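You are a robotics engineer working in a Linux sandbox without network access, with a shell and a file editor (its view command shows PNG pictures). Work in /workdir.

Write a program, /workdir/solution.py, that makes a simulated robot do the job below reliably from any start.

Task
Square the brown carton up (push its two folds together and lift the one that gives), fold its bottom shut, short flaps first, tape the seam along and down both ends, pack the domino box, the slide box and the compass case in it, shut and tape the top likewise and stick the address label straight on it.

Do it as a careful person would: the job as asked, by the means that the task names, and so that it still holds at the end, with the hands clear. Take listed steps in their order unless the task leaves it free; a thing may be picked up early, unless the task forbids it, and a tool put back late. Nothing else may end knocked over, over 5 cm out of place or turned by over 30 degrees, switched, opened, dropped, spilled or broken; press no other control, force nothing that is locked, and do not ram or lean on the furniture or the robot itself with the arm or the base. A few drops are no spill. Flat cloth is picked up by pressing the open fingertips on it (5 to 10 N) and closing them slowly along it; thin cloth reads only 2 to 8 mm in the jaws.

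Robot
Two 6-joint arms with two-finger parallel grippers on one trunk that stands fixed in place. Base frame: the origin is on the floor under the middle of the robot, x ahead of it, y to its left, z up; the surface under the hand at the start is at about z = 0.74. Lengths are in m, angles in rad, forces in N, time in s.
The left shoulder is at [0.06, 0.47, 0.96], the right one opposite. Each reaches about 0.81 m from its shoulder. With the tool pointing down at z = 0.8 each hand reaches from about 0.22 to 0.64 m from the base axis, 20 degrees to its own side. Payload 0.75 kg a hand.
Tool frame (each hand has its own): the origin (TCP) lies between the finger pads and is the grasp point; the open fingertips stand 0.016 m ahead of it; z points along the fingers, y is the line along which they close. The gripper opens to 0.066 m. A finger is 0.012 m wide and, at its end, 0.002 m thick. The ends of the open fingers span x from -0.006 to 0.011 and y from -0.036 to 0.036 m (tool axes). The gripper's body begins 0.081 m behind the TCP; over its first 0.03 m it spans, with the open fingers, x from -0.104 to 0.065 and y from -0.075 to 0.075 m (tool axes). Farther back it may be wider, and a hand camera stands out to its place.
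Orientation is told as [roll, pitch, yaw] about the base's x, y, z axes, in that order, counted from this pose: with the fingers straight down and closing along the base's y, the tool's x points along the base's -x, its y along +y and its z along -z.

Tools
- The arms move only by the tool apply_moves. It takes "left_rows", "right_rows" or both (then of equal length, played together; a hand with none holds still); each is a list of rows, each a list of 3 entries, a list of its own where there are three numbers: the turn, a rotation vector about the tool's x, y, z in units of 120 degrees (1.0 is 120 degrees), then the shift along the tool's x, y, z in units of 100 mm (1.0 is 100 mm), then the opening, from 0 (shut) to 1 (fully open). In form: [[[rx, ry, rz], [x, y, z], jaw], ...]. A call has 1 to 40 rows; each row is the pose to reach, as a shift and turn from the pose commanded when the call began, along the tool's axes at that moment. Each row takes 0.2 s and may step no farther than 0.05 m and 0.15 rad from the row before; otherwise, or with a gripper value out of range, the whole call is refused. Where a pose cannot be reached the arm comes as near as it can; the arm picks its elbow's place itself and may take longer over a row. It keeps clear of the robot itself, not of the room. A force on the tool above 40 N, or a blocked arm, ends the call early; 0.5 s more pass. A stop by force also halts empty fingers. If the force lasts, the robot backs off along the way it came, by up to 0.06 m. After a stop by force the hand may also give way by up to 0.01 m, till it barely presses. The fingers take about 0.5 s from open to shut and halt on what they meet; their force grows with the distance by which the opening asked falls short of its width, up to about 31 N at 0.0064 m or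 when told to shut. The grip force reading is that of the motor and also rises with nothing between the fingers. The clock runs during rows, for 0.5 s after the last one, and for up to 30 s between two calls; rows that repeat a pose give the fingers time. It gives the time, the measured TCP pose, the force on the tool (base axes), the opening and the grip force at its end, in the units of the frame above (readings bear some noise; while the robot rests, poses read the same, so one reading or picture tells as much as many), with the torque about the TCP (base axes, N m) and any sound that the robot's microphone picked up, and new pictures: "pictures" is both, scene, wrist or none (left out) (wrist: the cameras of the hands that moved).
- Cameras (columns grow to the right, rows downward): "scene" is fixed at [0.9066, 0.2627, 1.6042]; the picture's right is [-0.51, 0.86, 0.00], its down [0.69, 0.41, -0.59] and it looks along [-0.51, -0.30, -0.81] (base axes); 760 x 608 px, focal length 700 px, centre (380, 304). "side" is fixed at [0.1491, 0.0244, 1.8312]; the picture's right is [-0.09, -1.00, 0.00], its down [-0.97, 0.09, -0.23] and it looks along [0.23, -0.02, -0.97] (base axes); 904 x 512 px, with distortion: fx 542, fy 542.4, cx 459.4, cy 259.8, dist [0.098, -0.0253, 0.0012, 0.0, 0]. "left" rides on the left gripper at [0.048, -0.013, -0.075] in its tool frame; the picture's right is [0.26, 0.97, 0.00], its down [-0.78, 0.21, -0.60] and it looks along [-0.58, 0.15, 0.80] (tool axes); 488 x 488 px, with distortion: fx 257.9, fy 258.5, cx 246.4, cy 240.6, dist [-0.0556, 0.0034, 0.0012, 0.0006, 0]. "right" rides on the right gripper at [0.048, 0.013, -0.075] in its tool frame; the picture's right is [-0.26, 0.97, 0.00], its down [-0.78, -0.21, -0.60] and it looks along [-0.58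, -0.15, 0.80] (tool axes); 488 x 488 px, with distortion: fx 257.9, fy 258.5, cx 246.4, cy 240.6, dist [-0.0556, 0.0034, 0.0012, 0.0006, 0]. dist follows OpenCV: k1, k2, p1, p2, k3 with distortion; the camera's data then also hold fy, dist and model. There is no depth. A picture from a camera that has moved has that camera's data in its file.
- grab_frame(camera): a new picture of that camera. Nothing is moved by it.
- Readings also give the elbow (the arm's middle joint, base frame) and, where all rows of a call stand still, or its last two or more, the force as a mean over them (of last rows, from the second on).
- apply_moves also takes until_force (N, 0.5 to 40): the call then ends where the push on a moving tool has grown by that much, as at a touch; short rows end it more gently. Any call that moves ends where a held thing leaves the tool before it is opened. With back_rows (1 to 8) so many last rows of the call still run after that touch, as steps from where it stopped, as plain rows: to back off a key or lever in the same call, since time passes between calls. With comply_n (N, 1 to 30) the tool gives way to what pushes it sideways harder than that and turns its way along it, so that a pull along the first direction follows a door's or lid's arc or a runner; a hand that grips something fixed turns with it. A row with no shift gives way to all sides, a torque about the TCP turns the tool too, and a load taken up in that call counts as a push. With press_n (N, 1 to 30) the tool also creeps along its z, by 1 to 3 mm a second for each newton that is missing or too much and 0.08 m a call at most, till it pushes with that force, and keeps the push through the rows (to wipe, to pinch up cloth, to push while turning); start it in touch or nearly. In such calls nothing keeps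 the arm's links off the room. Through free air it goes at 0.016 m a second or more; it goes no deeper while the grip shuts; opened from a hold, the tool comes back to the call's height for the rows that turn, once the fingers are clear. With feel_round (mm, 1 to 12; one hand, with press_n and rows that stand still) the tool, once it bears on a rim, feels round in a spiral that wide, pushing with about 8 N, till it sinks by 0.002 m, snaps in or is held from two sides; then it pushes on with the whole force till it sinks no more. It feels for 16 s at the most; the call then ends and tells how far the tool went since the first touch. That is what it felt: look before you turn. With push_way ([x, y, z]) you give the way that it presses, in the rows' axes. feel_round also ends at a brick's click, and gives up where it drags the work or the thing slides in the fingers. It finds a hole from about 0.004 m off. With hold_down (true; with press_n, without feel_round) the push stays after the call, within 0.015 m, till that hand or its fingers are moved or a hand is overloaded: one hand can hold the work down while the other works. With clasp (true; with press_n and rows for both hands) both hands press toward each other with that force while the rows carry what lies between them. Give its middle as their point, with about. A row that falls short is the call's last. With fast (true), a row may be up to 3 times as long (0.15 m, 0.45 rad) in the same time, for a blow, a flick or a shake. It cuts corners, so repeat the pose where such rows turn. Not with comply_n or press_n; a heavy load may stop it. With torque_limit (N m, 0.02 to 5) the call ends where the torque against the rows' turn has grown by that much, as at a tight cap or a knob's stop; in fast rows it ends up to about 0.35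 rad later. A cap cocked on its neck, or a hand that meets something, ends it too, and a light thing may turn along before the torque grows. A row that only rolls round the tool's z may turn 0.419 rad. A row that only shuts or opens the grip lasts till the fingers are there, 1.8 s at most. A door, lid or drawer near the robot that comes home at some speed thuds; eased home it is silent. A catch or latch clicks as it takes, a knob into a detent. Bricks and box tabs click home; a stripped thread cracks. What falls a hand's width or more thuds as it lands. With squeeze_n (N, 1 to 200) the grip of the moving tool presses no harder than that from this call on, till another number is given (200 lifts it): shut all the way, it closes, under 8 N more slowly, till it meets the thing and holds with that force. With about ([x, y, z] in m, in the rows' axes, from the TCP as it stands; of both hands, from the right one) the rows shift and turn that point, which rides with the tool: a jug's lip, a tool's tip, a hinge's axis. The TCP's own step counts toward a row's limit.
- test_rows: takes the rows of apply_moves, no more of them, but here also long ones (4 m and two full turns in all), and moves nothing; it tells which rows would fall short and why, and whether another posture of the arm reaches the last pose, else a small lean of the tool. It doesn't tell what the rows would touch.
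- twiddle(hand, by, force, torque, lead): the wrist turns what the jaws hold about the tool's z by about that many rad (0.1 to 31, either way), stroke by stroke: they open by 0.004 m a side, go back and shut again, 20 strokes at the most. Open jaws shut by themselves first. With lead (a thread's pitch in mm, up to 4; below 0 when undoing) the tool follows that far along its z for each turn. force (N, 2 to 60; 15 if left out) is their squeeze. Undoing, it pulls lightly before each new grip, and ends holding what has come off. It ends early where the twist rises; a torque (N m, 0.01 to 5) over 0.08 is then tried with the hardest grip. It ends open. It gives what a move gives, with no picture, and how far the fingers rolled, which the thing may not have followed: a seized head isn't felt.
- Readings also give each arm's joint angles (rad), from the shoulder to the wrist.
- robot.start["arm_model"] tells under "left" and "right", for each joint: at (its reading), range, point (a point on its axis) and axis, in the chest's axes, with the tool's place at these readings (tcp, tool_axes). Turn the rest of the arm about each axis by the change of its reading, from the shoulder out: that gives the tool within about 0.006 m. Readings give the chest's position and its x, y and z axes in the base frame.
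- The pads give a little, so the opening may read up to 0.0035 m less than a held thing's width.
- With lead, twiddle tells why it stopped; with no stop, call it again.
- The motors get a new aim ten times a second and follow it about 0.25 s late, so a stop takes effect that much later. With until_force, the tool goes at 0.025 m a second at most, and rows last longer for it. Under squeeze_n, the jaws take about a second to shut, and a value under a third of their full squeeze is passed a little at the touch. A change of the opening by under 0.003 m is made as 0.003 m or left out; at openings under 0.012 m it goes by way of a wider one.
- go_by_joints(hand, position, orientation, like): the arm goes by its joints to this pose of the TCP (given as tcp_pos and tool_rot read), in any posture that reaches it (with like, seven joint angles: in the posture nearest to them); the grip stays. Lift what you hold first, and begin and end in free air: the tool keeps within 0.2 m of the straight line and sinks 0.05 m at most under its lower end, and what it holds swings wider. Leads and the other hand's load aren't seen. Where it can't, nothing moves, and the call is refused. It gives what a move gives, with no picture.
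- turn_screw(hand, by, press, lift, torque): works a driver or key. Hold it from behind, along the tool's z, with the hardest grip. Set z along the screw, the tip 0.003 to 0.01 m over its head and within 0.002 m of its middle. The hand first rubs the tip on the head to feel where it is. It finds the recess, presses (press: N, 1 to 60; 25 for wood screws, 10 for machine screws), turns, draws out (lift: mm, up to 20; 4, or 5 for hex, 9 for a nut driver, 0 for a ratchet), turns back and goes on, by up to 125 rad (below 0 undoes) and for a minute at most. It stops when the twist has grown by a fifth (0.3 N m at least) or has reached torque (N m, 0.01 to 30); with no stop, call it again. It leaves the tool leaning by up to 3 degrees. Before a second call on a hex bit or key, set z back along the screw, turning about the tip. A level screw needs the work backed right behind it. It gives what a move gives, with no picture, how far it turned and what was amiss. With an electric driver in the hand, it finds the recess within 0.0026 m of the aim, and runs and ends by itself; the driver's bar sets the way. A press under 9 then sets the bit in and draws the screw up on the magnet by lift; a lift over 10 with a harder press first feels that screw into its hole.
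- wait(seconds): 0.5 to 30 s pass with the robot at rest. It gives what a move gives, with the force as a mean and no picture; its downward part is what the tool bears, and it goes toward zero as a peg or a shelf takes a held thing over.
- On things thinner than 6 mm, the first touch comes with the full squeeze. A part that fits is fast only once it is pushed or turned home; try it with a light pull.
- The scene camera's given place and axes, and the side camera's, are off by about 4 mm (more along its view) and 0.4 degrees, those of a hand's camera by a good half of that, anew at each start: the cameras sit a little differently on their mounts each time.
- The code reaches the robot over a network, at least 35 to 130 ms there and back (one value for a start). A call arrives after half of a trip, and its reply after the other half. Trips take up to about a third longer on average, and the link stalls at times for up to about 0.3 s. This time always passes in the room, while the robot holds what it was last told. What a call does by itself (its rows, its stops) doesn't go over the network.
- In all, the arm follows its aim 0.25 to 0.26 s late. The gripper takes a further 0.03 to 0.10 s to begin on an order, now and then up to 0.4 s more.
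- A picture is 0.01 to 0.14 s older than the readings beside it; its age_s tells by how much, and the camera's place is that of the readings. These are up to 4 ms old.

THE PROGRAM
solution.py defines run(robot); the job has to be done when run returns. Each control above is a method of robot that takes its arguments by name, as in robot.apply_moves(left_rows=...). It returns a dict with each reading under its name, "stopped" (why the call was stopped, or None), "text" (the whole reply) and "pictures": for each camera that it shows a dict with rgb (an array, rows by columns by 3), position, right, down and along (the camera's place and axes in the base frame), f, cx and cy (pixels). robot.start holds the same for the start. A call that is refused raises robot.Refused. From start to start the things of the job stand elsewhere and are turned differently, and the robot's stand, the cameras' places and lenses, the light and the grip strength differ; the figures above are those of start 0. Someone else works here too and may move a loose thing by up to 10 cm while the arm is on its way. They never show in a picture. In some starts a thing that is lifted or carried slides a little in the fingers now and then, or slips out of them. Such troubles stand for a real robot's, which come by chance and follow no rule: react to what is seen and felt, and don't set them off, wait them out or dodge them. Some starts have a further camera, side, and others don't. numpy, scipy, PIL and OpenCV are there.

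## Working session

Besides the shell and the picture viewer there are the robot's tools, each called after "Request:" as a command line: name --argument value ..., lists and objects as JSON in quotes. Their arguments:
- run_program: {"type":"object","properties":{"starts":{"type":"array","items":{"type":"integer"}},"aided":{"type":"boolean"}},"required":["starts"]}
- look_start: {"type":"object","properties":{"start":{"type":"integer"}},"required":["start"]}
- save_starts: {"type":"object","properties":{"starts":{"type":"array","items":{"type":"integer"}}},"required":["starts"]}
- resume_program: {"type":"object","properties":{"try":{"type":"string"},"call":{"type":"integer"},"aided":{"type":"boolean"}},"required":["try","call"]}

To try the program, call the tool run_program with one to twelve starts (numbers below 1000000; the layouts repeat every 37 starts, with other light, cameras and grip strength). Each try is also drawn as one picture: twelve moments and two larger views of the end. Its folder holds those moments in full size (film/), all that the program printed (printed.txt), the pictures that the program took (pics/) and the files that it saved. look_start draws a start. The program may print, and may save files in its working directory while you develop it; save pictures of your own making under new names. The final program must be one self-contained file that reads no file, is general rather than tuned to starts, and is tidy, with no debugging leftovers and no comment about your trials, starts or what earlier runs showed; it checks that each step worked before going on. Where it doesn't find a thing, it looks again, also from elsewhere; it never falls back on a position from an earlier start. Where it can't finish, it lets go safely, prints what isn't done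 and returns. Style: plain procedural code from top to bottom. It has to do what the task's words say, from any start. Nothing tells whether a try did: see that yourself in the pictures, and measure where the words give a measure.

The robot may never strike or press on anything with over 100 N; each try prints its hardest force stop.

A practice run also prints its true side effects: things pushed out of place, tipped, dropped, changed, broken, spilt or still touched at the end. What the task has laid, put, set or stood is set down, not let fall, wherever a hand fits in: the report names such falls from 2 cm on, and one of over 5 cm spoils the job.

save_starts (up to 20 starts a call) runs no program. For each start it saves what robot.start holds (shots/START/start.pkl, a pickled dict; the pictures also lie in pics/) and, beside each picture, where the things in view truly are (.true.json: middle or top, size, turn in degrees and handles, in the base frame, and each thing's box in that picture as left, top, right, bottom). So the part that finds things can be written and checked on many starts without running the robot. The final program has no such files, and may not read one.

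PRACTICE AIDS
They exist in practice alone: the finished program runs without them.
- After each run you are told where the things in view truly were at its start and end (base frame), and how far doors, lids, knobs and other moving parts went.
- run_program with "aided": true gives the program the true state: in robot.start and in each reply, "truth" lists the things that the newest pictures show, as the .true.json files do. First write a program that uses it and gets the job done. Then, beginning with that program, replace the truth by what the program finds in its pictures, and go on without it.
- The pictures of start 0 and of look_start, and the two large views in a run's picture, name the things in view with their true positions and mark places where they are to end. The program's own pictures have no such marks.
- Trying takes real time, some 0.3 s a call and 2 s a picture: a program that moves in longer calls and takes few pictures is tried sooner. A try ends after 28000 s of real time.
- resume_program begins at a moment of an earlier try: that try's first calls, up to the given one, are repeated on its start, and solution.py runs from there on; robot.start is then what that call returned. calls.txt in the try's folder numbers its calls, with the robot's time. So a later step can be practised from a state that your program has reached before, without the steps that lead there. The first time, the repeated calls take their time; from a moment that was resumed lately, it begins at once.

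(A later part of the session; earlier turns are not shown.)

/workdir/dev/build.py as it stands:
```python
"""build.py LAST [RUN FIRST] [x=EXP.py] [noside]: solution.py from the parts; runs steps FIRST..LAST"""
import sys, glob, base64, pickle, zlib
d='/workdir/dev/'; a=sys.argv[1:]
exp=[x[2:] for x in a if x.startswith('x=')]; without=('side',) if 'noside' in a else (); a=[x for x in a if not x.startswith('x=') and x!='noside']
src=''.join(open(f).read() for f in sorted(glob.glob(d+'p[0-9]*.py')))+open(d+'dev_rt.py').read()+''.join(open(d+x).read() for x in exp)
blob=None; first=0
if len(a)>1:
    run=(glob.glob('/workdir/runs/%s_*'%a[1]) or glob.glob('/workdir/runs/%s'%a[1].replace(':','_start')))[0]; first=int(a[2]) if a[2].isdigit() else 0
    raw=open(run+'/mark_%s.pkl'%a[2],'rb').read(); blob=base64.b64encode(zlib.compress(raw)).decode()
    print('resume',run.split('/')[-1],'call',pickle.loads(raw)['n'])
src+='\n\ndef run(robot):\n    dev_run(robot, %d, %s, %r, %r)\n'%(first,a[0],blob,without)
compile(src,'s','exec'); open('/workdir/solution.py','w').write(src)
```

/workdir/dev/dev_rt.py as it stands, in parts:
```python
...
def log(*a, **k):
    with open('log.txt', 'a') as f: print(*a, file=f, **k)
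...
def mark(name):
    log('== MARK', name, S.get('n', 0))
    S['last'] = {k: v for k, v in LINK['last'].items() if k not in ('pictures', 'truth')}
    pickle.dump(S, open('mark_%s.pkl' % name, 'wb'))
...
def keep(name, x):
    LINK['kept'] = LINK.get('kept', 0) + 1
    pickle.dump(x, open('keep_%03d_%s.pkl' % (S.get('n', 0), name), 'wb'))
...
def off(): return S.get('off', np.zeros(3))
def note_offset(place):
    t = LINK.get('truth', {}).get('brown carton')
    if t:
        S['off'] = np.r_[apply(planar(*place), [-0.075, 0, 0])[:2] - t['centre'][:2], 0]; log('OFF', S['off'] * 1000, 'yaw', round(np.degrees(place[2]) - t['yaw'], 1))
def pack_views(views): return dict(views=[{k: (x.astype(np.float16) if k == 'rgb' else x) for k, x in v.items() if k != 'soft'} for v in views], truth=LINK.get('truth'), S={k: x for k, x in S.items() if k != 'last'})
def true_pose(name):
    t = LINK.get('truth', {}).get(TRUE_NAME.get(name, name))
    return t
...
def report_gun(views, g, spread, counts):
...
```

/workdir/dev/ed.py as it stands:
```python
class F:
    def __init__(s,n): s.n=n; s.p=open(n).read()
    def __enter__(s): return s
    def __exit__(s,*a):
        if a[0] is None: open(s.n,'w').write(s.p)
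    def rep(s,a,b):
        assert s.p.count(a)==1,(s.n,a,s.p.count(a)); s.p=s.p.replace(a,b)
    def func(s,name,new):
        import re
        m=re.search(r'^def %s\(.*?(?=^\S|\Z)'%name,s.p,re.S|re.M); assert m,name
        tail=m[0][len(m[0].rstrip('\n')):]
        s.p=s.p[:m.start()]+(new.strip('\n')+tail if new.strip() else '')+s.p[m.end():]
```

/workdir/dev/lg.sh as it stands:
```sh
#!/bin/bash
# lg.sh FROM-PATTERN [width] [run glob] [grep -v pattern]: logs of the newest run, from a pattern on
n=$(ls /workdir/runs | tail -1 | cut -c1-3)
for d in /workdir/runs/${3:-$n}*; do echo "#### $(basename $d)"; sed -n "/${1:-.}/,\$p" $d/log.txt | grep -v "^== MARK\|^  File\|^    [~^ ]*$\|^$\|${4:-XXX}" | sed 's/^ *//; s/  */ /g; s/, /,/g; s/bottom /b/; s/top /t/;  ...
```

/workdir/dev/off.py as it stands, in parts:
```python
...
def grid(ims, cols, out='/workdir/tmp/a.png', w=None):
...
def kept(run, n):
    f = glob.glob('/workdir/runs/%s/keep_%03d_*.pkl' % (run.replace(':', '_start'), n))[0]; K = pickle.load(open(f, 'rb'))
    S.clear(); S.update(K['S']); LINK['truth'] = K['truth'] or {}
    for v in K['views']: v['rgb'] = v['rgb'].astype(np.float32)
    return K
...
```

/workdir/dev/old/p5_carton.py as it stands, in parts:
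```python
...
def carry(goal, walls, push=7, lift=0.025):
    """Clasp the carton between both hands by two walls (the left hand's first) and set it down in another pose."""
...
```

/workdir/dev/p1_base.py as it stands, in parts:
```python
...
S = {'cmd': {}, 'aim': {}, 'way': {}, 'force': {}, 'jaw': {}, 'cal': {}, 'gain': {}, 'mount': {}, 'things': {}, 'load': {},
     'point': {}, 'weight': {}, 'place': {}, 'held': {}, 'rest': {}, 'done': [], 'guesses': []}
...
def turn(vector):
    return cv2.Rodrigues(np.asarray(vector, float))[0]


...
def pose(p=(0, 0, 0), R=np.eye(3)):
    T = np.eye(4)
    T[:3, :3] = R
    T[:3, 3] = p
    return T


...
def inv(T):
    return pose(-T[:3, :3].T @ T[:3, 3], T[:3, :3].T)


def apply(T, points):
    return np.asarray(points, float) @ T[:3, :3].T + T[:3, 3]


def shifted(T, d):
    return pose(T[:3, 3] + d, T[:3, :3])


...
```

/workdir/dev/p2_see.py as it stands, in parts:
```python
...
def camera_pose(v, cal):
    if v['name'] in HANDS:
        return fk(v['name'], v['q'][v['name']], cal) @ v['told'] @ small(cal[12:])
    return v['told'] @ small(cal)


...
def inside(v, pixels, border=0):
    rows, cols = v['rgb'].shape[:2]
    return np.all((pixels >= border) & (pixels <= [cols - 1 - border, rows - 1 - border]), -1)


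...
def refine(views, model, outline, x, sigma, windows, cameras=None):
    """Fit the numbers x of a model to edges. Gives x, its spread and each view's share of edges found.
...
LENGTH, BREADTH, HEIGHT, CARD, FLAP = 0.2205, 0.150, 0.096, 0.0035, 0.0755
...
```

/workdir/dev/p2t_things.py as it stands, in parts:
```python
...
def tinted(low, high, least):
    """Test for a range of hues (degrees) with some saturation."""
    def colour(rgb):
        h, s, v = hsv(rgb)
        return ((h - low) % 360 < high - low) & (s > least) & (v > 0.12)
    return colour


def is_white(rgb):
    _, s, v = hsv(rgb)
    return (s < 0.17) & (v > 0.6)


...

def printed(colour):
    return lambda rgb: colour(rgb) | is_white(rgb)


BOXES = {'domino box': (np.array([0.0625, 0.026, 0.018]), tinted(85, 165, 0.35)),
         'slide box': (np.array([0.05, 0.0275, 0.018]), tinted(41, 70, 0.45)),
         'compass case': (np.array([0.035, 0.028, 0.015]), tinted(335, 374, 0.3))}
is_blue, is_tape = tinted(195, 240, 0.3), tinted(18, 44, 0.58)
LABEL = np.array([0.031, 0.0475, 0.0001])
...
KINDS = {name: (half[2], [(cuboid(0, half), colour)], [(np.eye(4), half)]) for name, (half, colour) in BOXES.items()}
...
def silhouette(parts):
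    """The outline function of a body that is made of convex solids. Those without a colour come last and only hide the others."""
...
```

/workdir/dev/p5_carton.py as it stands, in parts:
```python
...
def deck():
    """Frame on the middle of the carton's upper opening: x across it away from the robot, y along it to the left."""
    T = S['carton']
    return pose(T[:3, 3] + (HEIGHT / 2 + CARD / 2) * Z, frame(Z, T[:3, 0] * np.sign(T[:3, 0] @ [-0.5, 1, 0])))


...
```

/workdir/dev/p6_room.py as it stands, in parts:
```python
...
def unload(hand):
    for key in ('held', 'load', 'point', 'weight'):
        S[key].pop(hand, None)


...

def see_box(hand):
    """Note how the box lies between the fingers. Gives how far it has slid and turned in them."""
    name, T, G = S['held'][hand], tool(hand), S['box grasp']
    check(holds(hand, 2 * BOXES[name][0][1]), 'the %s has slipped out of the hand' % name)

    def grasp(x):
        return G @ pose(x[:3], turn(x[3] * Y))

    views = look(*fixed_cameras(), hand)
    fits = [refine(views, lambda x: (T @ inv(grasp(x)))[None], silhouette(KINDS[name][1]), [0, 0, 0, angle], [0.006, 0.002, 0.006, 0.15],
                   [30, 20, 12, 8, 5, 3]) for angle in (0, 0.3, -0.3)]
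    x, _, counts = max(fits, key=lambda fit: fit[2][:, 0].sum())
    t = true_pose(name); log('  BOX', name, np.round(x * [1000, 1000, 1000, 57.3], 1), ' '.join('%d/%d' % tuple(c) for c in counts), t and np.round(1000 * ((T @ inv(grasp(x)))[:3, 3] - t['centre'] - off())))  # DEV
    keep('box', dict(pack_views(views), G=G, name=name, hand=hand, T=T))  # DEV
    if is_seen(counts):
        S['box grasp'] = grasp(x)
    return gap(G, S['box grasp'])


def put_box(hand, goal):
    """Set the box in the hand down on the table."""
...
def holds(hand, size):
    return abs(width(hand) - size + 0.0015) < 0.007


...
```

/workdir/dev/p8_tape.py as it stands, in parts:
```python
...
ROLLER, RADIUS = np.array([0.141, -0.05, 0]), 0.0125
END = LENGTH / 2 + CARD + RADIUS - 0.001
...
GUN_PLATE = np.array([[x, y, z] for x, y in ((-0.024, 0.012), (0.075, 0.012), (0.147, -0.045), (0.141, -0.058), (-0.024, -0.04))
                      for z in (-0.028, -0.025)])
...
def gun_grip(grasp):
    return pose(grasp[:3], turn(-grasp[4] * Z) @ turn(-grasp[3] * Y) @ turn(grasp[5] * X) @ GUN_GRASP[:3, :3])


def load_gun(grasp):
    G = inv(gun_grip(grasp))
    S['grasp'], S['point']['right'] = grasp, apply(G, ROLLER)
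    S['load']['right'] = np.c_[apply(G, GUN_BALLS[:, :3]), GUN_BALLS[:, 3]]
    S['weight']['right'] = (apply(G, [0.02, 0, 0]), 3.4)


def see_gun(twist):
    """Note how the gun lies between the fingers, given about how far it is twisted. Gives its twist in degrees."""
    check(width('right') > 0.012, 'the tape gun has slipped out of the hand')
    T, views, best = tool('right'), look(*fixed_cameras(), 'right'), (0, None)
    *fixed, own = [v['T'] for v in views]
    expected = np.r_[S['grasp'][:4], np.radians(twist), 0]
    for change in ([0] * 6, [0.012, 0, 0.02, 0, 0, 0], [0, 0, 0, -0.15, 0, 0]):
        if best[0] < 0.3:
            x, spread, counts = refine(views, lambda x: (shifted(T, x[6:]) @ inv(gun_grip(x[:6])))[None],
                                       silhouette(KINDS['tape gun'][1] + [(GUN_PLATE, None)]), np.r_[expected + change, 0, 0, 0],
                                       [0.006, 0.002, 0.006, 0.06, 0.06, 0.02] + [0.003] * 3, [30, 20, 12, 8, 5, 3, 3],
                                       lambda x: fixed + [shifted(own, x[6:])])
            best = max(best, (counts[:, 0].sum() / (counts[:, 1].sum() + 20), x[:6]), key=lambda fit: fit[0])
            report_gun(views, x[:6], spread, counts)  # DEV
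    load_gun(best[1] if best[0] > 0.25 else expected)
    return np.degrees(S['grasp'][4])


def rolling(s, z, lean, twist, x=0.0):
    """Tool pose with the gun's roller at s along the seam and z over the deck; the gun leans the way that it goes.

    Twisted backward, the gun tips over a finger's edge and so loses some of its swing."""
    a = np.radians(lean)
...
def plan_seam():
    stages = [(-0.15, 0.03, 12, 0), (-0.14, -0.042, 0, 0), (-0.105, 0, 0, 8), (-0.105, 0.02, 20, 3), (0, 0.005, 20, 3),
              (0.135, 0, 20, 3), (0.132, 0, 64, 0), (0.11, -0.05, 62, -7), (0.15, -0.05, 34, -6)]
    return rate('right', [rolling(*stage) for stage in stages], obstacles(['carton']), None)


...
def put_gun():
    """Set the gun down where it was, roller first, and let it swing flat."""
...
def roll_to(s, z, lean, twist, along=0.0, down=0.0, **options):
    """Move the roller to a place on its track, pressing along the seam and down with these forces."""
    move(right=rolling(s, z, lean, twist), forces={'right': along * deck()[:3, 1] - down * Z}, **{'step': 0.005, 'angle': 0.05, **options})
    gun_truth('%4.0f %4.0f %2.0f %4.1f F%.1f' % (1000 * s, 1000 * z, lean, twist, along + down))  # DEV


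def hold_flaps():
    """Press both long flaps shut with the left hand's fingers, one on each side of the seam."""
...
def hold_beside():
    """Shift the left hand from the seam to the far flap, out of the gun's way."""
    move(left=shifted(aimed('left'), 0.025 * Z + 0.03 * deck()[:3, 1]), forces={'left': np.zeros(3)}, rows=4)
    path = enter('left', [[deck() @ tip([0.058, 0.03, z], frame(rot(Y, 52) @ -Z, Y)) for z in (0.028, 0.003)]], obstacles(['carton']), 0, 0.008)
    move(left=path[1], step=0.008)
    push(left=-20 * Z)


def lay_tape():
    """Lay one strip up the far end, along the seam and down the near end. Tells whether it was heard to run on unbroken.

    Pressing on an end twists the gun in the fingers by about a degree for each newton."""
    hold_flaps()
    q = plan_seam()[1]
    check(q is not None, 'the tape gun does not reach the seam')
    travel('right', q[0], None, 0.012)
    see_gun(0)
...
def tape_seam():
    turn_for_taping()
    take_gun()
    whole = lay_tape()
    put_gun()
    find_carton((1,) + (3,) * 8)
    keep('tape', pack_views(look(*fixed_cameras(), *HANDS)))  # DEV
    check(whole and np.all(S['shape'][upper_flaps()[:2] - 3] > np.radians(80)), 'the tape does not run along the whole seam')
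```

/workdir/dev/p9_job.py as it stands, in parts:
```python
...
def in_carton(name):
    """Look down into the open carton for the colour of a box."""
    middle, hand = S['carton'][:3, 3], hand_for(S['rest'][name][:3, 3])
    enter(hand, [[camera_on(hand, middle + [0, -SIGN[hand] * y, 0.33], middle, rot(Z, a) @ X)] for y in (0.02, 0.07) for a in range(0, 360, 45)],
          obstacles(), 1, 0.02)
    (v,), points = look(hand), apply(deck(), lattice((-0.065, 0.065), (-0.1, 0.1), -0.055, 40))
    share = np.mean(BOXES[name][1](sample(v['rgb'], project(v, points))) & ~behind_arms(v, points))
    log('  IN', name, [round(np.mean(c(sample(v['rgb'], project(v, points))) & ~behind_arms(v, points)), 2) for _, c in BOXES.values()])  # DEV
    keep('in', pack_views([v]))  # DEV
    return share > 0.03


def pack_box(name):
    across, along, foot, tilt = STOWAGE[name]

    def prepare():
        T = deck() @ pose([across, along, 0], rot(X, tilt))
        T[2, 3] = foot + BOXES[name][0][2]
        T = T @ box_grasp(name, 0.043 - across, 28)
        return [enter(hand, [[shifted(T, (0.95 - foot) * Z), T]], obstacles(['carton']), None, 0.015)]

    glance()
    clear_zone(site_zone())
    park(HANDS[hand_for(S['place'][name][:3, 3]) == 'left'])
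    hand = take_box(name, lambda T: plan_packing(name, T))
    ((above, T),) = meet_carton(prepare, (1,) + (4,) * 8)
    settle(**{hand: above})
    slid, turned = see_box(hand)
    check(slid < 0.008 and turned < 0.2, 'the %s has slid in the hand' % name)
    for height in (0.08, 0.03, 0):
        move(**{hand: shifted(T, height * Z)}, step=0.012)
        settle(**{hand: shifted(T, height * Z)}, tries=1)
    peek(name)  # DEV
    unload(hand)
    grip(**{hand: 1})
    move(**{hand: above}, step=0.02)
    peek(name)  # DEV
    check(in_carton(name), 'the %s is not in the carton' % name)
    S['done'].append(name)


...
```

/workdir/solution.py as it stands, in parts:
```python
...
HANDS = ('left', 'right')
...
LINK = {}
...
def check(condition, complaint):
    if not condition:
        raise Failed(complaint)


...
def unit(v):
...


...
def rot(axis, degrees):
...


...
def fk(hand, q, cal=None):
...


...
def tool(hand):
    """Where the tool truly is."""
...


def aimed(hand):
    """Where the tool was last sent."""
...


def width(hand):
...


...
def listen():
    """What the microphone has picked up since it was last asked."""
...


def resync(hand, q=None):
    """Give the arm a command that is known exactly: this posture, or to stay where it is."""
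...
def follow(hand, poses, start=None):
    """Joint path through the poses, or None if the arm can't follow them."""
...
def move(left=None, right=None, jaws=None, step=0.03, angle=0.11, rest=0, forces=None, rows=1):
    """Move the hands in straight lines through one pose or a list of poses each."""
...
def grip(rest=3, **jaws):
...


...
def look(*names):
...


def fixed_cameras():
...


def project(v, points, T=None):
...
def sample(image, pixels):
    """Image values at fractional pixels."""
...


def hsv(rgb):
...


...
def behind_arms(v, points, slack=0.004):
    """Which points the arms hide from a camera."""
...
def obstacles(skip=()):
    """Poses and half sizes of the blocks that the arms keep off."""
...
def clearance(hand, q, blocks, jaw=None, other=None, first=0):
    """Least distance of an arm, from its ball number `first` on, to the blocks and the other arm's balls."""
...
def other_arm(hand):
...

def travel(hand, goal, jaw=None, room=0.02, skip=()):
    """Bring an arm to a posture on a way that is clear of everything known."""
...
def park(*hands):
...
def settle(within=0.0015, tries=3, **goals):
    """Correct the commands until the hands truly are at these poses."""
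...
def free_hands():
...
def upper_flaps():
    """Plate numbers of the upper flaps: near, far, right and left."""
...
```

View /workdir/tmp/a.png

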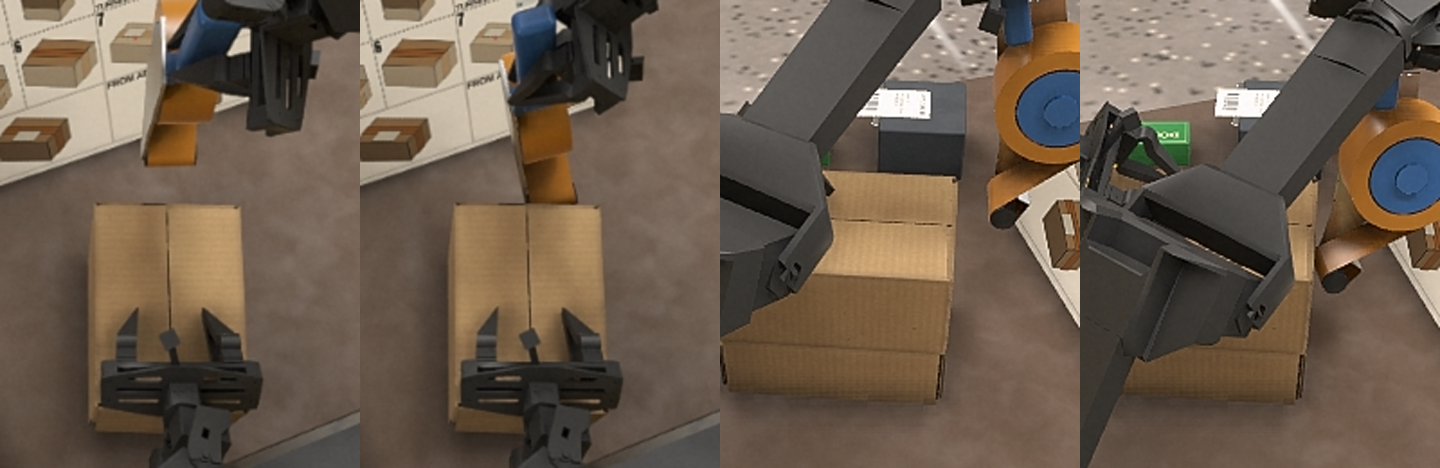

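```bash
cd /workdir/dev; cat > /tmp/g5.py <<'E'
exec(open('/workdir/dev/off.py').read())
import multiprocessing as mp
fs=sorted(glob.glob('/workdir/runs/079_*/keep_*_gun.pkl')+glob.glob('/workdir/runs/076_*/keep_*_gun.pkl'))
def one(f):
    r,n=f.split('/')[-2],int(f.split('_')[-2]); K=kept(r,n); t=true_pose('tape gun')
    if not t: return None
    views=K['views']; T=K['T']; D=inv(deck())
    # cameras back to their calibrated places
    for v in views: v['T']=camera_pose(v,S['cal'][v['name']])
    *fixed,own=[v['T'] for v in views]
    lean=None; W0=D@T@inv(gun_grip(K['g'])); p=apply(W0,ROLLER)
    stage='take' if np.hypot(*p[:2])>0.25 else 'wall' if p[1]<-0.1 else 'near' if p[2]<0.04 else 'end'
    tw={'take':0,'wall':0,'near':-1,'end':-2}[stage]
    exp=np.r_[S['grasp'][:4],np.radians(tw),0]
    Tg=T@inv(gun_grip(K['g'])); c,h=apply(inv(Tg),t['centre']+off()),apply(inv(Tg),t['handles'][0]+off()); v_=c-h
    true=apply(D@Tg@pose(c,turn([0,0,np.arctan2(v_[1],v_[0])-np.arctan2(.017,.093)])@turn([0,np.arctan2(-v_[2],np.hypot(*v_[:2])),0])),ROLLER)
    out=[]
    for wins,sig in (([30,20,12,8,5,3,3],[0.006,0.002,0.006,0.06,0.06,0.02]),([10,8,5,3,3],[0.006,0.002,0.006,0.06,0.06,0.02]),([16,12,8,5,3,3],[0.005,0.0015,0.003,0.025,0.05,0.015]),([6,5,3,3],[0.005,0.0015,0.003,0.025,0.05,0.015])):
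        x,spread,counts=refine(views,lambda x:(shifted(T,x[6:])@inv(gun_grip(x[:6])))[None],silhouette(KINDS['tape gun'][1]+[(GUN_PLATE,None)]),np.r_[exp,0,0,0],sig+[0.003]*3,wins,lambda x:fixed+[shifted(own,x[6:])])
        out.append(np.r_[1000*(apply(D@T@inv(gun_grip(x[:6])),ROLLER)-true),counts[:,0].sum()/(counts[:,1].sum()+20),x[:3]*1000,np.degrees(x[3:6])])
    out.append(np.r_[1000*(apply(D@T@inv(gun_grip(exp)),ROLLER)-true),0,exp[:3]*1000,np.degrees(exp[3:])])
    return r,n,stage,np.array(out)
with mp.Pool(2) as P: R=[x for x in P.map(one,fs) if x]
pickle.dump(R,open('/tmp/g5.pkl','wb'))
for st in ('take','wall','near','end'):
    A=np.array([x[3] for x in R if x[2]==st]); print(st,len(A))
    best=A[np.arange(len(A)),A[:,:4,3].argmax(1)]
    for k,B in enumerate(list(A.transpose(1,0,2))+[best]): print('  ',k,'mean',B[:,:3].mean(0).round(1),'sd',B[:,:3].std(0).round(1),'max',np.abs(B[:,:3]).max(0).round(),'q %.2f'%B[:,3].mean())
print([x[3].round(1) for x in R if x[0]=='079_start3' and x[2]=='wall'][0])
E
time python3 /tmp/g5.py
```

```text
take 25
   0 mean [ 3.  -2.1 -0.9] sd [2.7 2.  2.5] max [10.  5.  5.] q 0.66
   1 mean [ 3.  -2.1 -0.9] sd [2.7 2.  2.5] max [10.  5.  5.] q 0.66
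   2 mean [ 3.  -2.2 -0.9] sd [2.6 2.1 2.1] max [10.  5.  5.] q 0.65
   3 mean [ 3.2 -2.2 -1. ] sd [2.7 2.1 2. ] max [10.  5.  5.] q 0.64
   4 mean [ 1.9 -3.8  0.8] sd [2.7 4.5 4.6] max [ 9. 12. 11.] q 0.00
   5 mean [ 3.  -2.1 -0.9] sd [2.7 2.  2.4] max [10.  5.  5.] q 0.67
wall 25
   0 mean [-0.4 -3.8 -3. ] sd [3.5 2.1 2.6] max [11.  7. 11.] q 0.48
   1 mean [-1.1 -3.4 -1.8] sd [2.5 2.1 1. ] max [7. 7. 4.] q 0.48
   2 mean [-1.1 -3.3 -1.9] sd [2.2 2.3 1. ] max [5. 7. 4.] q 0.48
   3 mean [-1.  -3.2 -1.8] sd [2.3 2.4 1.1] max [5. 8. 4.] q 0.47
   4 mean [-1.4 -1.7 -1.4] sd [3.  2.3 1.5] max [9. 5. 4.] q 0.00
   5 mean [-1.1 -3.6 -1.9] sd [2.4 2.  0.9] max [5. 7. 4.] q 0.50
near 24
   0 mean [ 1.5 -5.4  0.3] sd [1.7 1.1 2.7] max [5. 8. 5.] q 0.58
   1 mean [ 1.6 -5.3  0.3] sd [1.7 1.  2.7] max [5. 8. 5.] q 0.58
   2 mean [ 1.6 -5.3  0.4] sd [1.6 1.  2.7] max [4. 7. 5.] q 0.58
   3 mean [ 1.1 -2.3 -0.9] sd [1.4 2.4 2.8] max [4. 6. 8.] q 0.54
   4 mean [ 2.4  1.9 -1. ] sd [4.3 2.  3. ] max [14.  7.  6.] q 0.00
   5 mean [ 1.6 -5.2  0.2] sd [1.7 1.5 2.8] max [5. 8. 5.] q 0.59
end 24
   0 mean [-0.9 -5.6 -0.4] sd [2.3 2.  2.5] max [ 5. 12.  7.] q 0.47
   1 mean [-0.6 -5.4 -0.2] sd [2.2 1.9 2.1] max [ 6. 12.  4.] q 0.48
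   2 mean [-0.1 -5.9 -0.4] sd [2. 2. 2.] max [ 5. 12.  3.] q 0.47
   3 mean [ 4.7 -7.5  0.6] sd [6.3 4.3 5.1] max [24. 18. 11.] q 0.42
   4 mean [ 12.3 -11.4   2.2] sd [6.9 6.4 6.5] max [30. 20. 12.] q 0.00
   5 mean [-0.3 -5.7 -0.4] sd [2.4 1.9 2.2] max [ 5. 12.  5.] q 0.48
[[ 11.   -6.4  -3.3   0.5 -63.  -16.2 -21.5  51.8   1.9  -0.3]
 [ -3.6  -2.4  -0.6   0.6 -61.8 -19.4 -12.   45.1   0.9   0.8]
 [ -3.5  -2.3  -0.5   0.5 -61.7 -19.3 -12.3  45.2   0.7   0.6]
 [ -3.6  -2.2  -0.5   0.5 -61.7 -19.4 -12.3  45.2   0.7   0.5]
 [ -5.4  -0.4  -1.5   0.  -62.4 -18.5 -15.4  45.5   0.    0. ]]
real	1m1.940s
user	1m39.893s
sys	0m1.273s
```

```bash
cd /workdir/dev; mkdir -p old/v13; cp p*.py dev_rt.py old/v13/; cat > /tmp/e1.py <<'E'
from ed import F
with F('p2t_things.py') as f:
    f.func('tinted','''def tinted(low, high, least, light=0.12):
    """Test for a range of hues (degrees) with some saturation and brightness."""
    def colour(rgb):
        h, s, v = hsv(rgb)
        return ((h - low) % 360 < high - low) & (s > least) & (v > light)
    return colour
''')
    f.rep('''def printed(colour):
    return lambda rgb: colour(rgb) | is_white(rgb)


''','')
    f.rep("is_blue, is_tape =","""# Against nothing but card, a lid is known by its hue even where it glares.
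LIDS = {'domino box': tinted(85, 165, 0.1, 0.2), 'slide box': tinted(43, 70, 0.2, 0.4), 'compass case': tinted(335, 374, 0.15, 0.25)}
is_blue, is_tape =""")
with F('p6_room.py') as f:
    f.func('see_box','''def check_box(hand):
    name = S['held'][hand]
    check(holds(hand, 2 * BOXES[name][0][1]), 'the %s has slipped out of the hand' % name)
''')
    f.rep("    see_box(hand)\n","    check_box(hand)\n")
with F('p9_job.py') as f:
    f.rep('''    share = np.mean(BOXES[name][1](sample(v['rgb'], project(v, points))) & ~behind_arms(v, points))
    log('  IN', name, [round(np.mean(c(sample(v['rgb'], project(v, points))) & ~behind_arms(v, points)), 2) for _, c in BOXES.values()])  # DEV
''','''    share = np.mean(LIDS[name](sample(cv2.GaussianBlur(v['rgb'], (0, 0), 1.5), project(v, points))) & ~behind_arms(v, points))
    log('  IN', name, round(share, 2))  # DEV
''')
    f.rep("return share > 0.03","return share > 0.04")
    f.rep('''    slid, turned = see_box(hand)
    check(slid < 0.008 and turned < 0.2, 'the %s has slid in the hand' % name)
''','''    check_box(hand)
''')
    f.func('let_go','''def back_off(hand):
    """Take a hand a little away from what it touches, by the way that has the most room."""
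    T, blocks, other = aimed(hand), obstacles(), other_arm(hand)
    ways = [-T[:3, 2], Z - T[:3, 2], Z] + [rot(Z, a) @ X + up * Z for a in range(0, 360, 45) for up in (0.2, 1)]
    paths = [follow(hand, [shifted(T, d * unit(way + 1e-6)) for d in (0.015, 0.035, 0.06)]) for way in ways]
    path = max((path for path in paths if path), default=None,
               key=lambda path: sum(min(clearance(hand, q, blocks, None, other), 0.02) for q in path))
    if path:
        move(**{hand: fk(hand, path[-1])}, step=0.01)


def let_go():
    """Ease off, take the hands away from what they touch and put back what they carry."""
    for hand in HANDS:
        resync(hand)
        if width(hand) < 0.012 and S['held'].get(hand) != 'label':
            unload(hand)
    for hand in free_hands():
        grip(**{hand: min(1, width(hand) / 0.066 + 0.3)})
    for hand in [*S['load'], *free_hands()]:
        back_off(hand)
    for hand in free_hands():
        park(hand)
    for hand, name in list(S['held'].items()):
        if name == 'tape gun':
            put_gun()
        elif name in BOXES:
            put_box(hand, S['rest'][name])
''')
with F('p8_tape.py') as f:
    f.func('see_gun','''def see_gun(twist):
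    """Note how the gun lies between the fingers, given about how far it is twisted. Gives its twist in degrees."""
    check(width('right') > 0.012, 'the tape gun has slipped out of the hand')
    T, views = tool('right'), look(*fixed_cameras(), 'right')
    *fixed, own = [v['T'] for v in views]
    expected = np.r_[S['grasp'][:4], np.radians(twist), 0]

    def fit(change, doubt, windows):
        x, spread, counts = refine(views, lambda x: (shifted(T, x[6:]) @ inv(gun_grip(x[:6])))[None],
                                   silhouette(KINDS['tape gun'][1] + [(GUN_PLATE, None)]), np.r_[expected + change, 0, 0, 0],
                                   doubt + [0.003] * 3, windows + [12, 8, 5, 3, 3], lambda x: fixed + [shifted(own, x[6:])])
        report_gun(views, x[:6], spread, counts)  # DEV
        return counts[:, 0].sum() / (counts[:, 1].sum() + 20), x[:6]

    best = fit(0, [0.005, 0.0015, 0.003, 0.025, 0.05, 0.015], [16])
    for change in (0, [0.015, 0, 0, 0, 0, 0], [-0.015, 0, 0, 0, 0, 0], [0.012, 0, 0.02, 0, 0, 0], [0, 0, 0, -0.15, 0, 0]):
        if best[0] < 0.4:
            share, grasp = fit(change, [0.006, 0.002, 0.006, 0.06, 0.06, 0.02], [24])
            best = (share, grasp) if share > best[0] + 0.05 else best
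    load_gun(best[1] if best[0] > 0.25 else expected)
    return np.degrees(S['grasp'][4])
''')
    f.func('lay_tape','''def tape_far_end():
    """Press the roller on the far end till the tape takes, and roll it up. Gives the force that this took.

    Pressing on an end twists the gun in the fingers by about a degree for each newton."""
    roll_to(-0.138, -0.04, 0, 0, step=0.012)
    settle(0.002, right=rolling(-0.138, -0.04, 0, 0))
    listen()
    for k, force in enumerate((4, 5, 6, 7)):
        roll_to(-END, 0.0015 * k - 0.04, 0, force, force, rows=3)
        if 'rip' in listen():
            break
    roll_to(-END, -0.027, 0, force + 1, force + 1)
    roll_to(-END, -0.001, 0, force + 1, force + 1)
    check('rip' in listen(), 'the tape does not take on the far end')
    return force


def tape_along():
    """Take the roller over the far edge, find the tape's end there, and roll along the seam."""
    roll_to(-END - 0.002, 0, 0, 3, rows=5)
    roll_to(-END - 0.002, 0.012, 6, 2.5)
    roll_to(-0.12, 0.02, 14, 2.5)
    roll_to(-0.105, 0.02, 20, 2.5)
    sounds = listen()
    for s in (-0.104, -0.115, -0.125):
        roll_to(s, RADIUS, 20, 2.5, down=8, rows=5)
        roll_to(-0.056, RADIUS, 20, 2.5, down=8)
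        heard_ = listen()
        sounds += heard_
        if 'rip' in heard_:
            break
    hold_beside()
    roll_to(0.06, RADIUS, 20, 3, down=8, step=0.006)
    sounds += listen()
    roll_to(0.105, RADIUS, 20, 3, down=8, step=0.006)
    roll_to(0.134, RADIUS, 20, 3, down=7, step=0.004)
    last = listen()
    check('rip' in last and 'snap' not in sounds + last, 'the tape does not run along the seam')


def tape_near_end(force):
    """Meet the near end well below its edge, roll up till the tape is heard to go on, roll down and tip the blade on."""
    roll_to(0.133, 0.004, 20, 0, rows=4)
    roll_to(0.133, 0.004, 64, -1, step=0.007)
    twist = see_gun(-1)
    mark('near')  # DEV
    roll_to(0.133, -0.015, 64, twist)
    settle(0.002, 2, right=rolling(0.133, -0.015, 64, twist))
    roll_to(END, -0.016, 63, twist, -force / 2, rows=4)
    roll_to(END, -0.019, 62, -force, -force, rows=4)
    sounds = listen()
    for z in np.arange(-0.012, 0.016, 0.005):
        if 'rip' not in sounds:
            roll_to(END, z, 62, -force, -force, rows=3)
            roll_to(END, z - 0.012, 62, -force, -force, rows=3)
            sounds += listen()
    check('rip' in sounds and 'snap' not in sounds, 'the tape does not go on down the near end')
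    roll_to(END, -0.03, 61, -force, -force)
    roll_to(END, -0.04, 60, -force, -force)
    for lean in (46, 38, 33, 29, 25, 21):
        roll_to(END + 0.0002 * (60 - lean), -0.04, lean, -force, 1.5 - force, angle=0.04)
        if 'snap' in listen():
            break
    log('  CUT', lean, round(1000 * z))  # DEV
    roll_to(0.15, -0.04, 36, 1 - force)
    roll_to(0.14, 0.05, 45, 1 - force, step=0.008)


def lay_tape():
    """Lay one strip up the far end, along the seam and down the near end."""
    hold_flaps()
    q = plan_seam()[1]
    check(q is not None, 'the tape gun does not reach the seam')
    travel('right', q[0], None, 0.012)
    see_gun(0)
    mark('wall')  # DEV
    force = tape_far_end()
    tape_along()
    tape_near_end(force)
    move(left=shifted(aimed('left'), 0.05 * Z + 0.03 * deck()[:3, 0]), right=rolling(0.05, 0.09, 45, 1 - force), forces={'left': np.zeros(3)}, rows=4)
    see_gun(2 - force)
''')
    f.rep("whole = lay_tape()","lay_tape()")
    f.rep("check(whole and np.all(S['shape'][upper_flaps()[:2] - 3] > np.radians(80)), 'the tape does not run along the whole seam')","check(np.all(S['shape'][upper_flaps()[:2] - 3] > np.radians(80)), 'the tape does not hold the flaps down')")
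with F('dev_rt.py') as f:
    f.rep("    if t:\n        S['off']","    if LINK.get('truth'): S['off'] = np.zeros(3)\n    if t:\n        S['off']")
E
python3 /tmp/e1.py && python3 build.py 7 079:7 7 && cp /workdir/solution.py /tmp/s7.py; python3 build.py 7 079:1 7; python3 build.py 7 079:7 7
```

```text
resume 079_start1 call 431
resume 079_start7 call 320Traceback (most recent call last):
  File "/tmp/e1.py", line 1, in <module>
    from ed import F
ModuleNotFoundError: No module named 'ed'
```

```bash
cd /workdir/dev; PYTHONPATH=. python3 /tmp/e1.py && python3 build.py 7 079:7 7
```

```text
resume 079_start7 call 320
```

Request:
resume_program --try "079_start7" --call 320 --aided true

```text
start 7: the program ran to its end; ended at 584 s after 121 calls; force stops 0; side effects: none; picture: runs/080_start7/film.png
truly, at the start (base frame, m): brown carton middle [0.45, 0.067, 0.742], turned -90.0 degrees; domino box middle [0.465, 0.415, 0.758], turned -172.0 degrees; brown carton inside top [0.408, 0.067, 0.818], turned -90.0 degrees; slide box middle [0.336, 0.245, 0.758], turned 113.0 degrees; compass case middle [0.44, -0.412, 0.755], turned 0.0 degrees; address label middle [0.526, 0.308, 0.815], turned -90.0 degrees; brown carton back bottom flap middle [0.364, -0.082, 0.751], turned to 0.0 degrees (shut 90.0, open 0.0); brown carton back wall middle [0.45, -0.082, 0.751], turned to 178.0 degrees (shut 90.0, open 0.0); brown carton front bottom flap middle [0.364, 0.067, 0.742], turned to 0.0 degrees (shut 90.0, open 0.0); label feeder middle [0.561, 0.307, 0.777], turned -90.0 degrees; brown carton left bottom flap middle [0.368, 0.103, 0.748], turned to 0.0 degrees (shut 90.0, open 0.0); brown carton left wall middle [0.45, 0.103, 0.748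], turned to 2.0 degrees (shut 90.0, open 0.0); brown carton back top flap middle [0.536, -0.082, 0.751], turned to 0.0 degrees (shut 90.0, open 0.0); brown carton front top flap middle [0.536, 0.067, 0.742], turned to 0.0 degrees (shut 90.0, open 0.0); brown carton left top flap middle [0.532, 0.103, 0.748], turned to 0.0 degrees (shut 90.0, open 0.0); blue tape gun middle [0.454, -0.304, 0.769], turned 10.0 degrees
truly, at the end (base frame, m): brown carton middle [0.331, -0.087, 0.864], turned -22.0 degrees; domino box middle [0.465, 0.415, 0.758], turned -172.0 degrees; brown carton inside top [0.36, -0.016, 0.906], turned -22.0 degrees; slide box middle [0.336, 0.245, 0.758], turned 113.0 degrees; compass case middle [0.437, -0.406, 0.755], turned 30.0 degrees; address label middle [0.526, 0.308, 0.815], turned -90.0 degrees; brown carton left bottom flap middle [0.294, 0.01, 0.908], turned to 90.0 degrees (shut 90.0, open 0.0); brown carton front bottom flap middle [0.346, -0.052, 0.912], turned to 90.2 degrees (shut 90.0, open 0.0); brown carton back bottom flap middle [0.379, 0.018, 0.912], turned to 90.3 degrees (shut 90.0, open 0.0); brown carton right bottom flap middle [0.431, -0.043, 0.908], turned to 90.0 degrees (shut 90.0, open 0.0); brown carton left wall middle [0.259, 0.025, 0.864], turned to 88.1 degrees (shut 90.0, open 0.0); brown carton back wall middle [0.393, 0.053, 0.864], turned to 91.9 degrees (shut 90.0, open 0.0); brown carton right wall middle [0.466, -0.059, 0.864], turned to 88.1 degrees (shut 90.0, open 0.0); blue tape gun middle [0.458, -0.318, 0.769], turned -2.0 degrees; brown carton front top flap middle [0.331, -0.087, 0.778], turned to 0.2 degrees (shut 90.0, open 0.0); brown carton left top flap middle [0.259, 0.025, 0.782],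 turned to 0.0 degrees (shut 90.0, open 0.0)
truly, parts that move: brown carton back bottom flap turns from 90 (shut) to 0 (open) degrees: 0 at the start, -1.5 to 90.3 on the way, 90.3 at the end; brown carton back wall turns from 90 (shut) to 0 (open) degrees: 178 at the start, 45 to 178 on the way, 91.9 at the end; brown carton front bottom flap turns from 90 (shut) to 0 (open) degrees: 0 at the start, -0.8 to 90.3 on the way, 90.2 at the end; brown carton left bottom flap turns from 90 (shut) to 0 (open) degrees: 0 at the start, 0 to 102.7 on the way, 90 at the end; brown carton left wall turns from 90 (shut) to 0 (open) degrees: 2 at the start, 2 to 135 on the way, 88.1 at the end; brown carton back top flap turns from 90 (shut) to 0 (open) degrees: 0 at the start, -2 to 1.8 on the way, -0.2 at the end; brown carton front top flap turns from 90 (shut) to 0 (open) degrees: 0 at the start, -2.8 to 2.6 on the way, 0.2 at the end; brown carton left top flap turns from 90 (shut) to 0 (open) degrees: 0 at the start, 0 to 0 on the way, 0 at the end
```

```bash
cd /workdir/dev; ./lg.sh "MARK wall" 100 "" "FIT\|enter\|THING" | sed 's/ T[0-9]* F.*\] w/ w/' | head -60
```

```text
#### 080_start7
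-138 -40 0 .0 F0.0 [ 0 -137 -40] tw .4 p .9 w21.7 
-125 -40 0 4.0 F4.0 [ -1 -126 -45] tw 6.0 p 1.2 w23.0 rip
-125 -27 0 5.0 F5.0 [ 0 -126 -29] tw 7.2 p .9 w23.4 rip
-125 -1 0 5.0 F5.0 [ 1 -124 2] tw 7.9 p .8 w23.5 rip
-127 0 0 3.0 F0.0 [ 5 -127 -6] tw 2.8 p 2.7 w22.0 
-127 12 6 2.5 F0.0 [ 8 -120 6] tw .9 p 2.9 w21.7 
-120 20 14 2.5 F0.0 [ 7 -110 13] tw .6 p 2.7 w21.7 
-105 20 20 2.5 F0.0 [ 9 -93 12] tw .1 p 3.3 w21.7 
-104 12 20 2.5 F8.0 [ 7 -94 12] tw .2 p 2.0 w21.7 
-56 12 20 2.5 F8.0 [ -2 -56 12] tw 1.2 p .6 w21.8 rip
60 12 20 3.0 F8.0 [-1 52 12] tw 2.4 p .2 w21.9 rip,rip,rip
105 12 20 3.0 F8.0 [-1 94 12] tw 3.0 p .4 w22.0 rip
134 12 20 3.0 F7.0 [-10 153 -10] tw .3 p .1 w21.7 rip
133 4 20 .0 F0.0 [ -6 137 -4] tw .2 p -.2 w21.7 
133 4 64 -1.0 F0.0 [ -7 133 -1] tw -.2 p -.2 w21.7 
GUN [-72 -17 -11] [47.6 .6 .2] at [ -4 128 2] true [ -5 133 -1] lean 65 F [-5 -4 -4] w21.7 89/145 90
133 -15 64 .6 F0.0 [ -3 138 -20] tw -.0 p .1 w21.7 
125 -16 63 .6 F-2.0 [ -5 127 -23] tw -.7 p .3 w21.8 
125 -19 62 -4.0 F-4.0 [-12 127 -29] tw -6.6 p -3.5 w23.1 
125 -12 62 -4.0 F-4.0 [-13 126 -22] tw -6.0 p -4.1 w23.0 
125 -24 62 -4.0 F-4.0 [-13 127 -32] tw -6.6 p -3.5 w23.0 
125 -7 62 -4.0 F-4.0 [-11 126 -15] tw -6.2 p -3.4 w23.1 rip
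125 -19 62 -4.0 F-4.0 [-12 125 -23] tw -6.0 p -3.4 w23.1 rip
125 -30 61 -4.0 F-4.0 [-10 127 -34] tw -6.6 p -3.1 w23.1 
125 -40 60 -4.0 F-4.0 [-10 126 -44] tw -6.3 p -3.5 w23.1 
128 -40 46 -4.0 F-2.5 [-13 127 -48] tw -6.7 p -3.8 w23.1 
130 -40 38 -4.0 F-2.5 [ -9 129 -46] tw -6.8 p -3.2 w23.1 
131 -40 33 -4.0 F-2.5 [-10 131 -44] tw -6.5 p -3.4 w23.1 
131 -40 29 -4.0 F-2.5 [-10 133 -45] tw -6.9 p -3.6 w23.1 
132 -40 25 -4.0 F-2.5 [ -8 134 -44] tw -6.7 p -2.5 w23.1 snap
CUT 25 13
150 -40 36 -3.0 F0.0 [-10 164 -48] tw -6.1 p -2.8 w22.9 
140 50 45 -3.0 F0.0 [-12 154 38] tw -6.0 p -2.6 w22.9 
GUN [-72 -17 -13] [44. -5.7 .1] at [-14 56 82] true [-12 61 81] lean 42 F [ 6 2 -2] w22.9 52/146 69/
GUN [-74 -17 -13] [43.6 -5.9 -.1] at [-15 56 81] true [-12 61 81] lean 42 F [ 6 2 -2] w22.9 59/149 6
GUN [-70 -17 -13] [43.6 -5.5 .1] at [-16 57 84] true [-12 61 81] lean 42 F [ 6 2 -2] w22.9 55/147 63
GUN [-79 -16 -15] [43.5 -5.9 -.2] at [-18 53 77] true [-12 61 81] lean 42 F [ 6 2 -2] w22.9 69/152 6
GUN [-70 -16 -13] [44.5 -6. 0. ] at [-12 59 83] true [-12 61 81] lean 42 F [ 6 2 -2] w22.9 49/150 72
GUN [-74 -17 -13] [43.5 -5.9 -.1] at [-16 56 81] true [-12 61 81] lean 42 F [ 6 2 -2] w22.9 58/151 6
STEP 7 taping its bdone t=583 real 263 
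```

```bash
cd /workdir/dev; cat > /tmp/t3.py <<'E'
exec(open('/workdir/dev/off.py').read())
# rectified end walls and top from every view that faces them
rows=[]
for run in sys.argv[1:]:
  for f in sorted(glob.glob('/workdir/runs/%s/keep_*_tape.pkl'%run.replace(':','_start')),key=lambda f:int(f.split('_')[-2])):
    K=kept(run,int(f.split('_')[-2])); D=deck(); row=[]
    xs=np.arange(-0.05,0.05,0.001)
    for face in (-1,0,1):
        if face: zs=np.arange(0.005,-0.095,-0.001); P=np.stack(np.broadcast_arrays(xs[None],face*(LENGTH/2+CARD),zs[:,None]),-1); n=face*Y
        else: ys=np.arange(-0.12,0.12,0.001); P=np.stack(np.broadcast_arrays(xs[:,None],ys[None],0.002),-1); n=Z
        W=apply(D,P.reshape(-1,3)); c=W.mean(0)
        def good(v): return unit(v['T'][:3,3]-c)@(D[:3,:3]@n)*np.mean(inside(v,project(v,W[::50]))&~behind_arms(v,W[::50]))**2
        v=max(K['views'],key=good); im=sample(v['rgb'],project(v,W)).reshape(*P.shape)*(good(v)>0.03); row.append(im[:100,:240])
    im=np.clip(np.hstack(row),0,255).astype(np.uint8).copy(); cv2.putText(im,run,(105,12),0,0.4,(0,0,255)); rows.append(im)
grid(rows,3)
E
python3 /tmp/t3.py 080:7 079:16 079:17 079:12 079:22 079:5
```

```text
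(no output)
```

View /workdir/tmp/a.png

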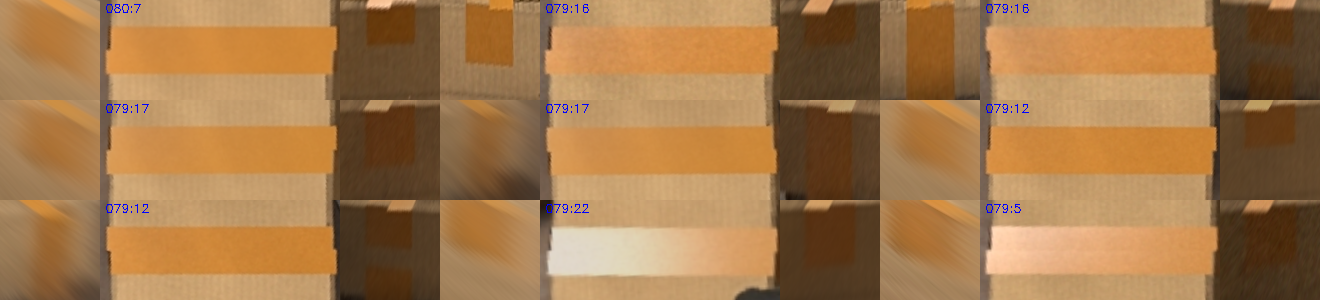

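```bash
cd /workdir/runs; for s in 17 22 5 12; do echo "## $s"; grep -E "^ +(125|128|130|131) +(-6|-8|-30|-40) " 079_start$s/log.txt | sed 's/  */ /g; s/, /,/g; s/ tw.*w2.../ /; s/ -[0-9.]* F-[0-9.]*//' | cut -c6-45 | tr '\n' '|'; echo; done; grep -h "OFF" 079_start{17,22,5,12,7,16}/log.txt; ls /workdir/tmp | head -40
```

```text
## 17
-6 63 [ -6 128 -8]  |-8 62 [ -9 128 -8]  rip|-30 61 [-12 128 -26]  |-40 60 [-12 128 -35]  |-40 46 [-11 126 -41]  rip|-40 38 [ -9 129 -42]  snap|-6 63 [ -7 126 -10]  |-8 62 [ -6 127 -12]  rip|-30 61 [ -4 129 -28]  rip|-40 60 [ -2 127 -36]  |-40 46 [ -2 127 -42]  |-40 38 [ -2 129 -41]  |-40 33 [ 1 131 -41]  snap|
## 22
-6 63 |-8 62 rip|-30 61 rip|-40 60 |-40 46 rip|-40 38 snap|
## 5
-6 63 |-8 62 rip|-30 61 rip|-40 60 rip|-40 46 |-40 38 snap|
## 12
-6 63 [ -3 128 -1]  |-8 62 [ -6 127 -2]  rip|-30 61 [-10 128 -23]  rip|-40 60 [ -9 128 -31]  |-40 46 [-10 127 -38]  |-40 38 [-11 129 -38]  snap|-6 63 [ -4 127 -2]  rip|-8 62 [ -4 126 -1]  |-30 61 [ -2 126 -18]  rip|-40 60 [ -1 128 -34]  |-40 46 [ -2 126 -37]  |-40 38 [ -1 126 -37]  snap|
OFF [-1.2813 -2.647   0.    ] yaw -0.4
OFF [-3.4267  1.8436  0.    ] yaw 0.0
OFF [-3.6339  0.9703  0.    ] yaw 0.0
a.png
b.png
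leaf.jpg
m0.jpg
m1.jpg
m2.jpg
m3.jpg
s0.jpg
v.jpg
```

```bash
cd /workdir/dev; cat > x50.py <<'E'

def experiment(robot):
    force, twist = 4, 0.6
    roll_to(0.133, -0.015, 64, twist)
    settle(0.002, 2, right=rolling(0.133, -0.015, 64, twist))
    roll_to(END, -0.016, 63, twist, -force / 2, rows=4)
    roll_to(END, -0.019, 62, -force, -force, rows=4)
    for z in (-12, -24, -7, -4, -10, -14, -18, -22, -26, -29, -32, -35, -38, -41, -44, -38, -32, -26):
        roll_to(END, z / 1000, 62, -force, -force, rows=3)
    keep('tape', pack_views(look(*fixed_cameras(), *HANDS)))
    for z in (-26, -32, -38, -42):
        roll_to(END, z / 1000, 62, -force - 1, -force - 2, rows=3)
    roll_to(0.15, -0.04, 50, 1 - force)
    roll_to(0.14, 0.05, 50, 1 - force, step=0.008)
    keep('tape', pack_views(look(*fixed_cameras(), *HANDS)))
E
python3 build.py 7 080:7 near x=x50.py
```

```text
resume 080_start7 call 385
```

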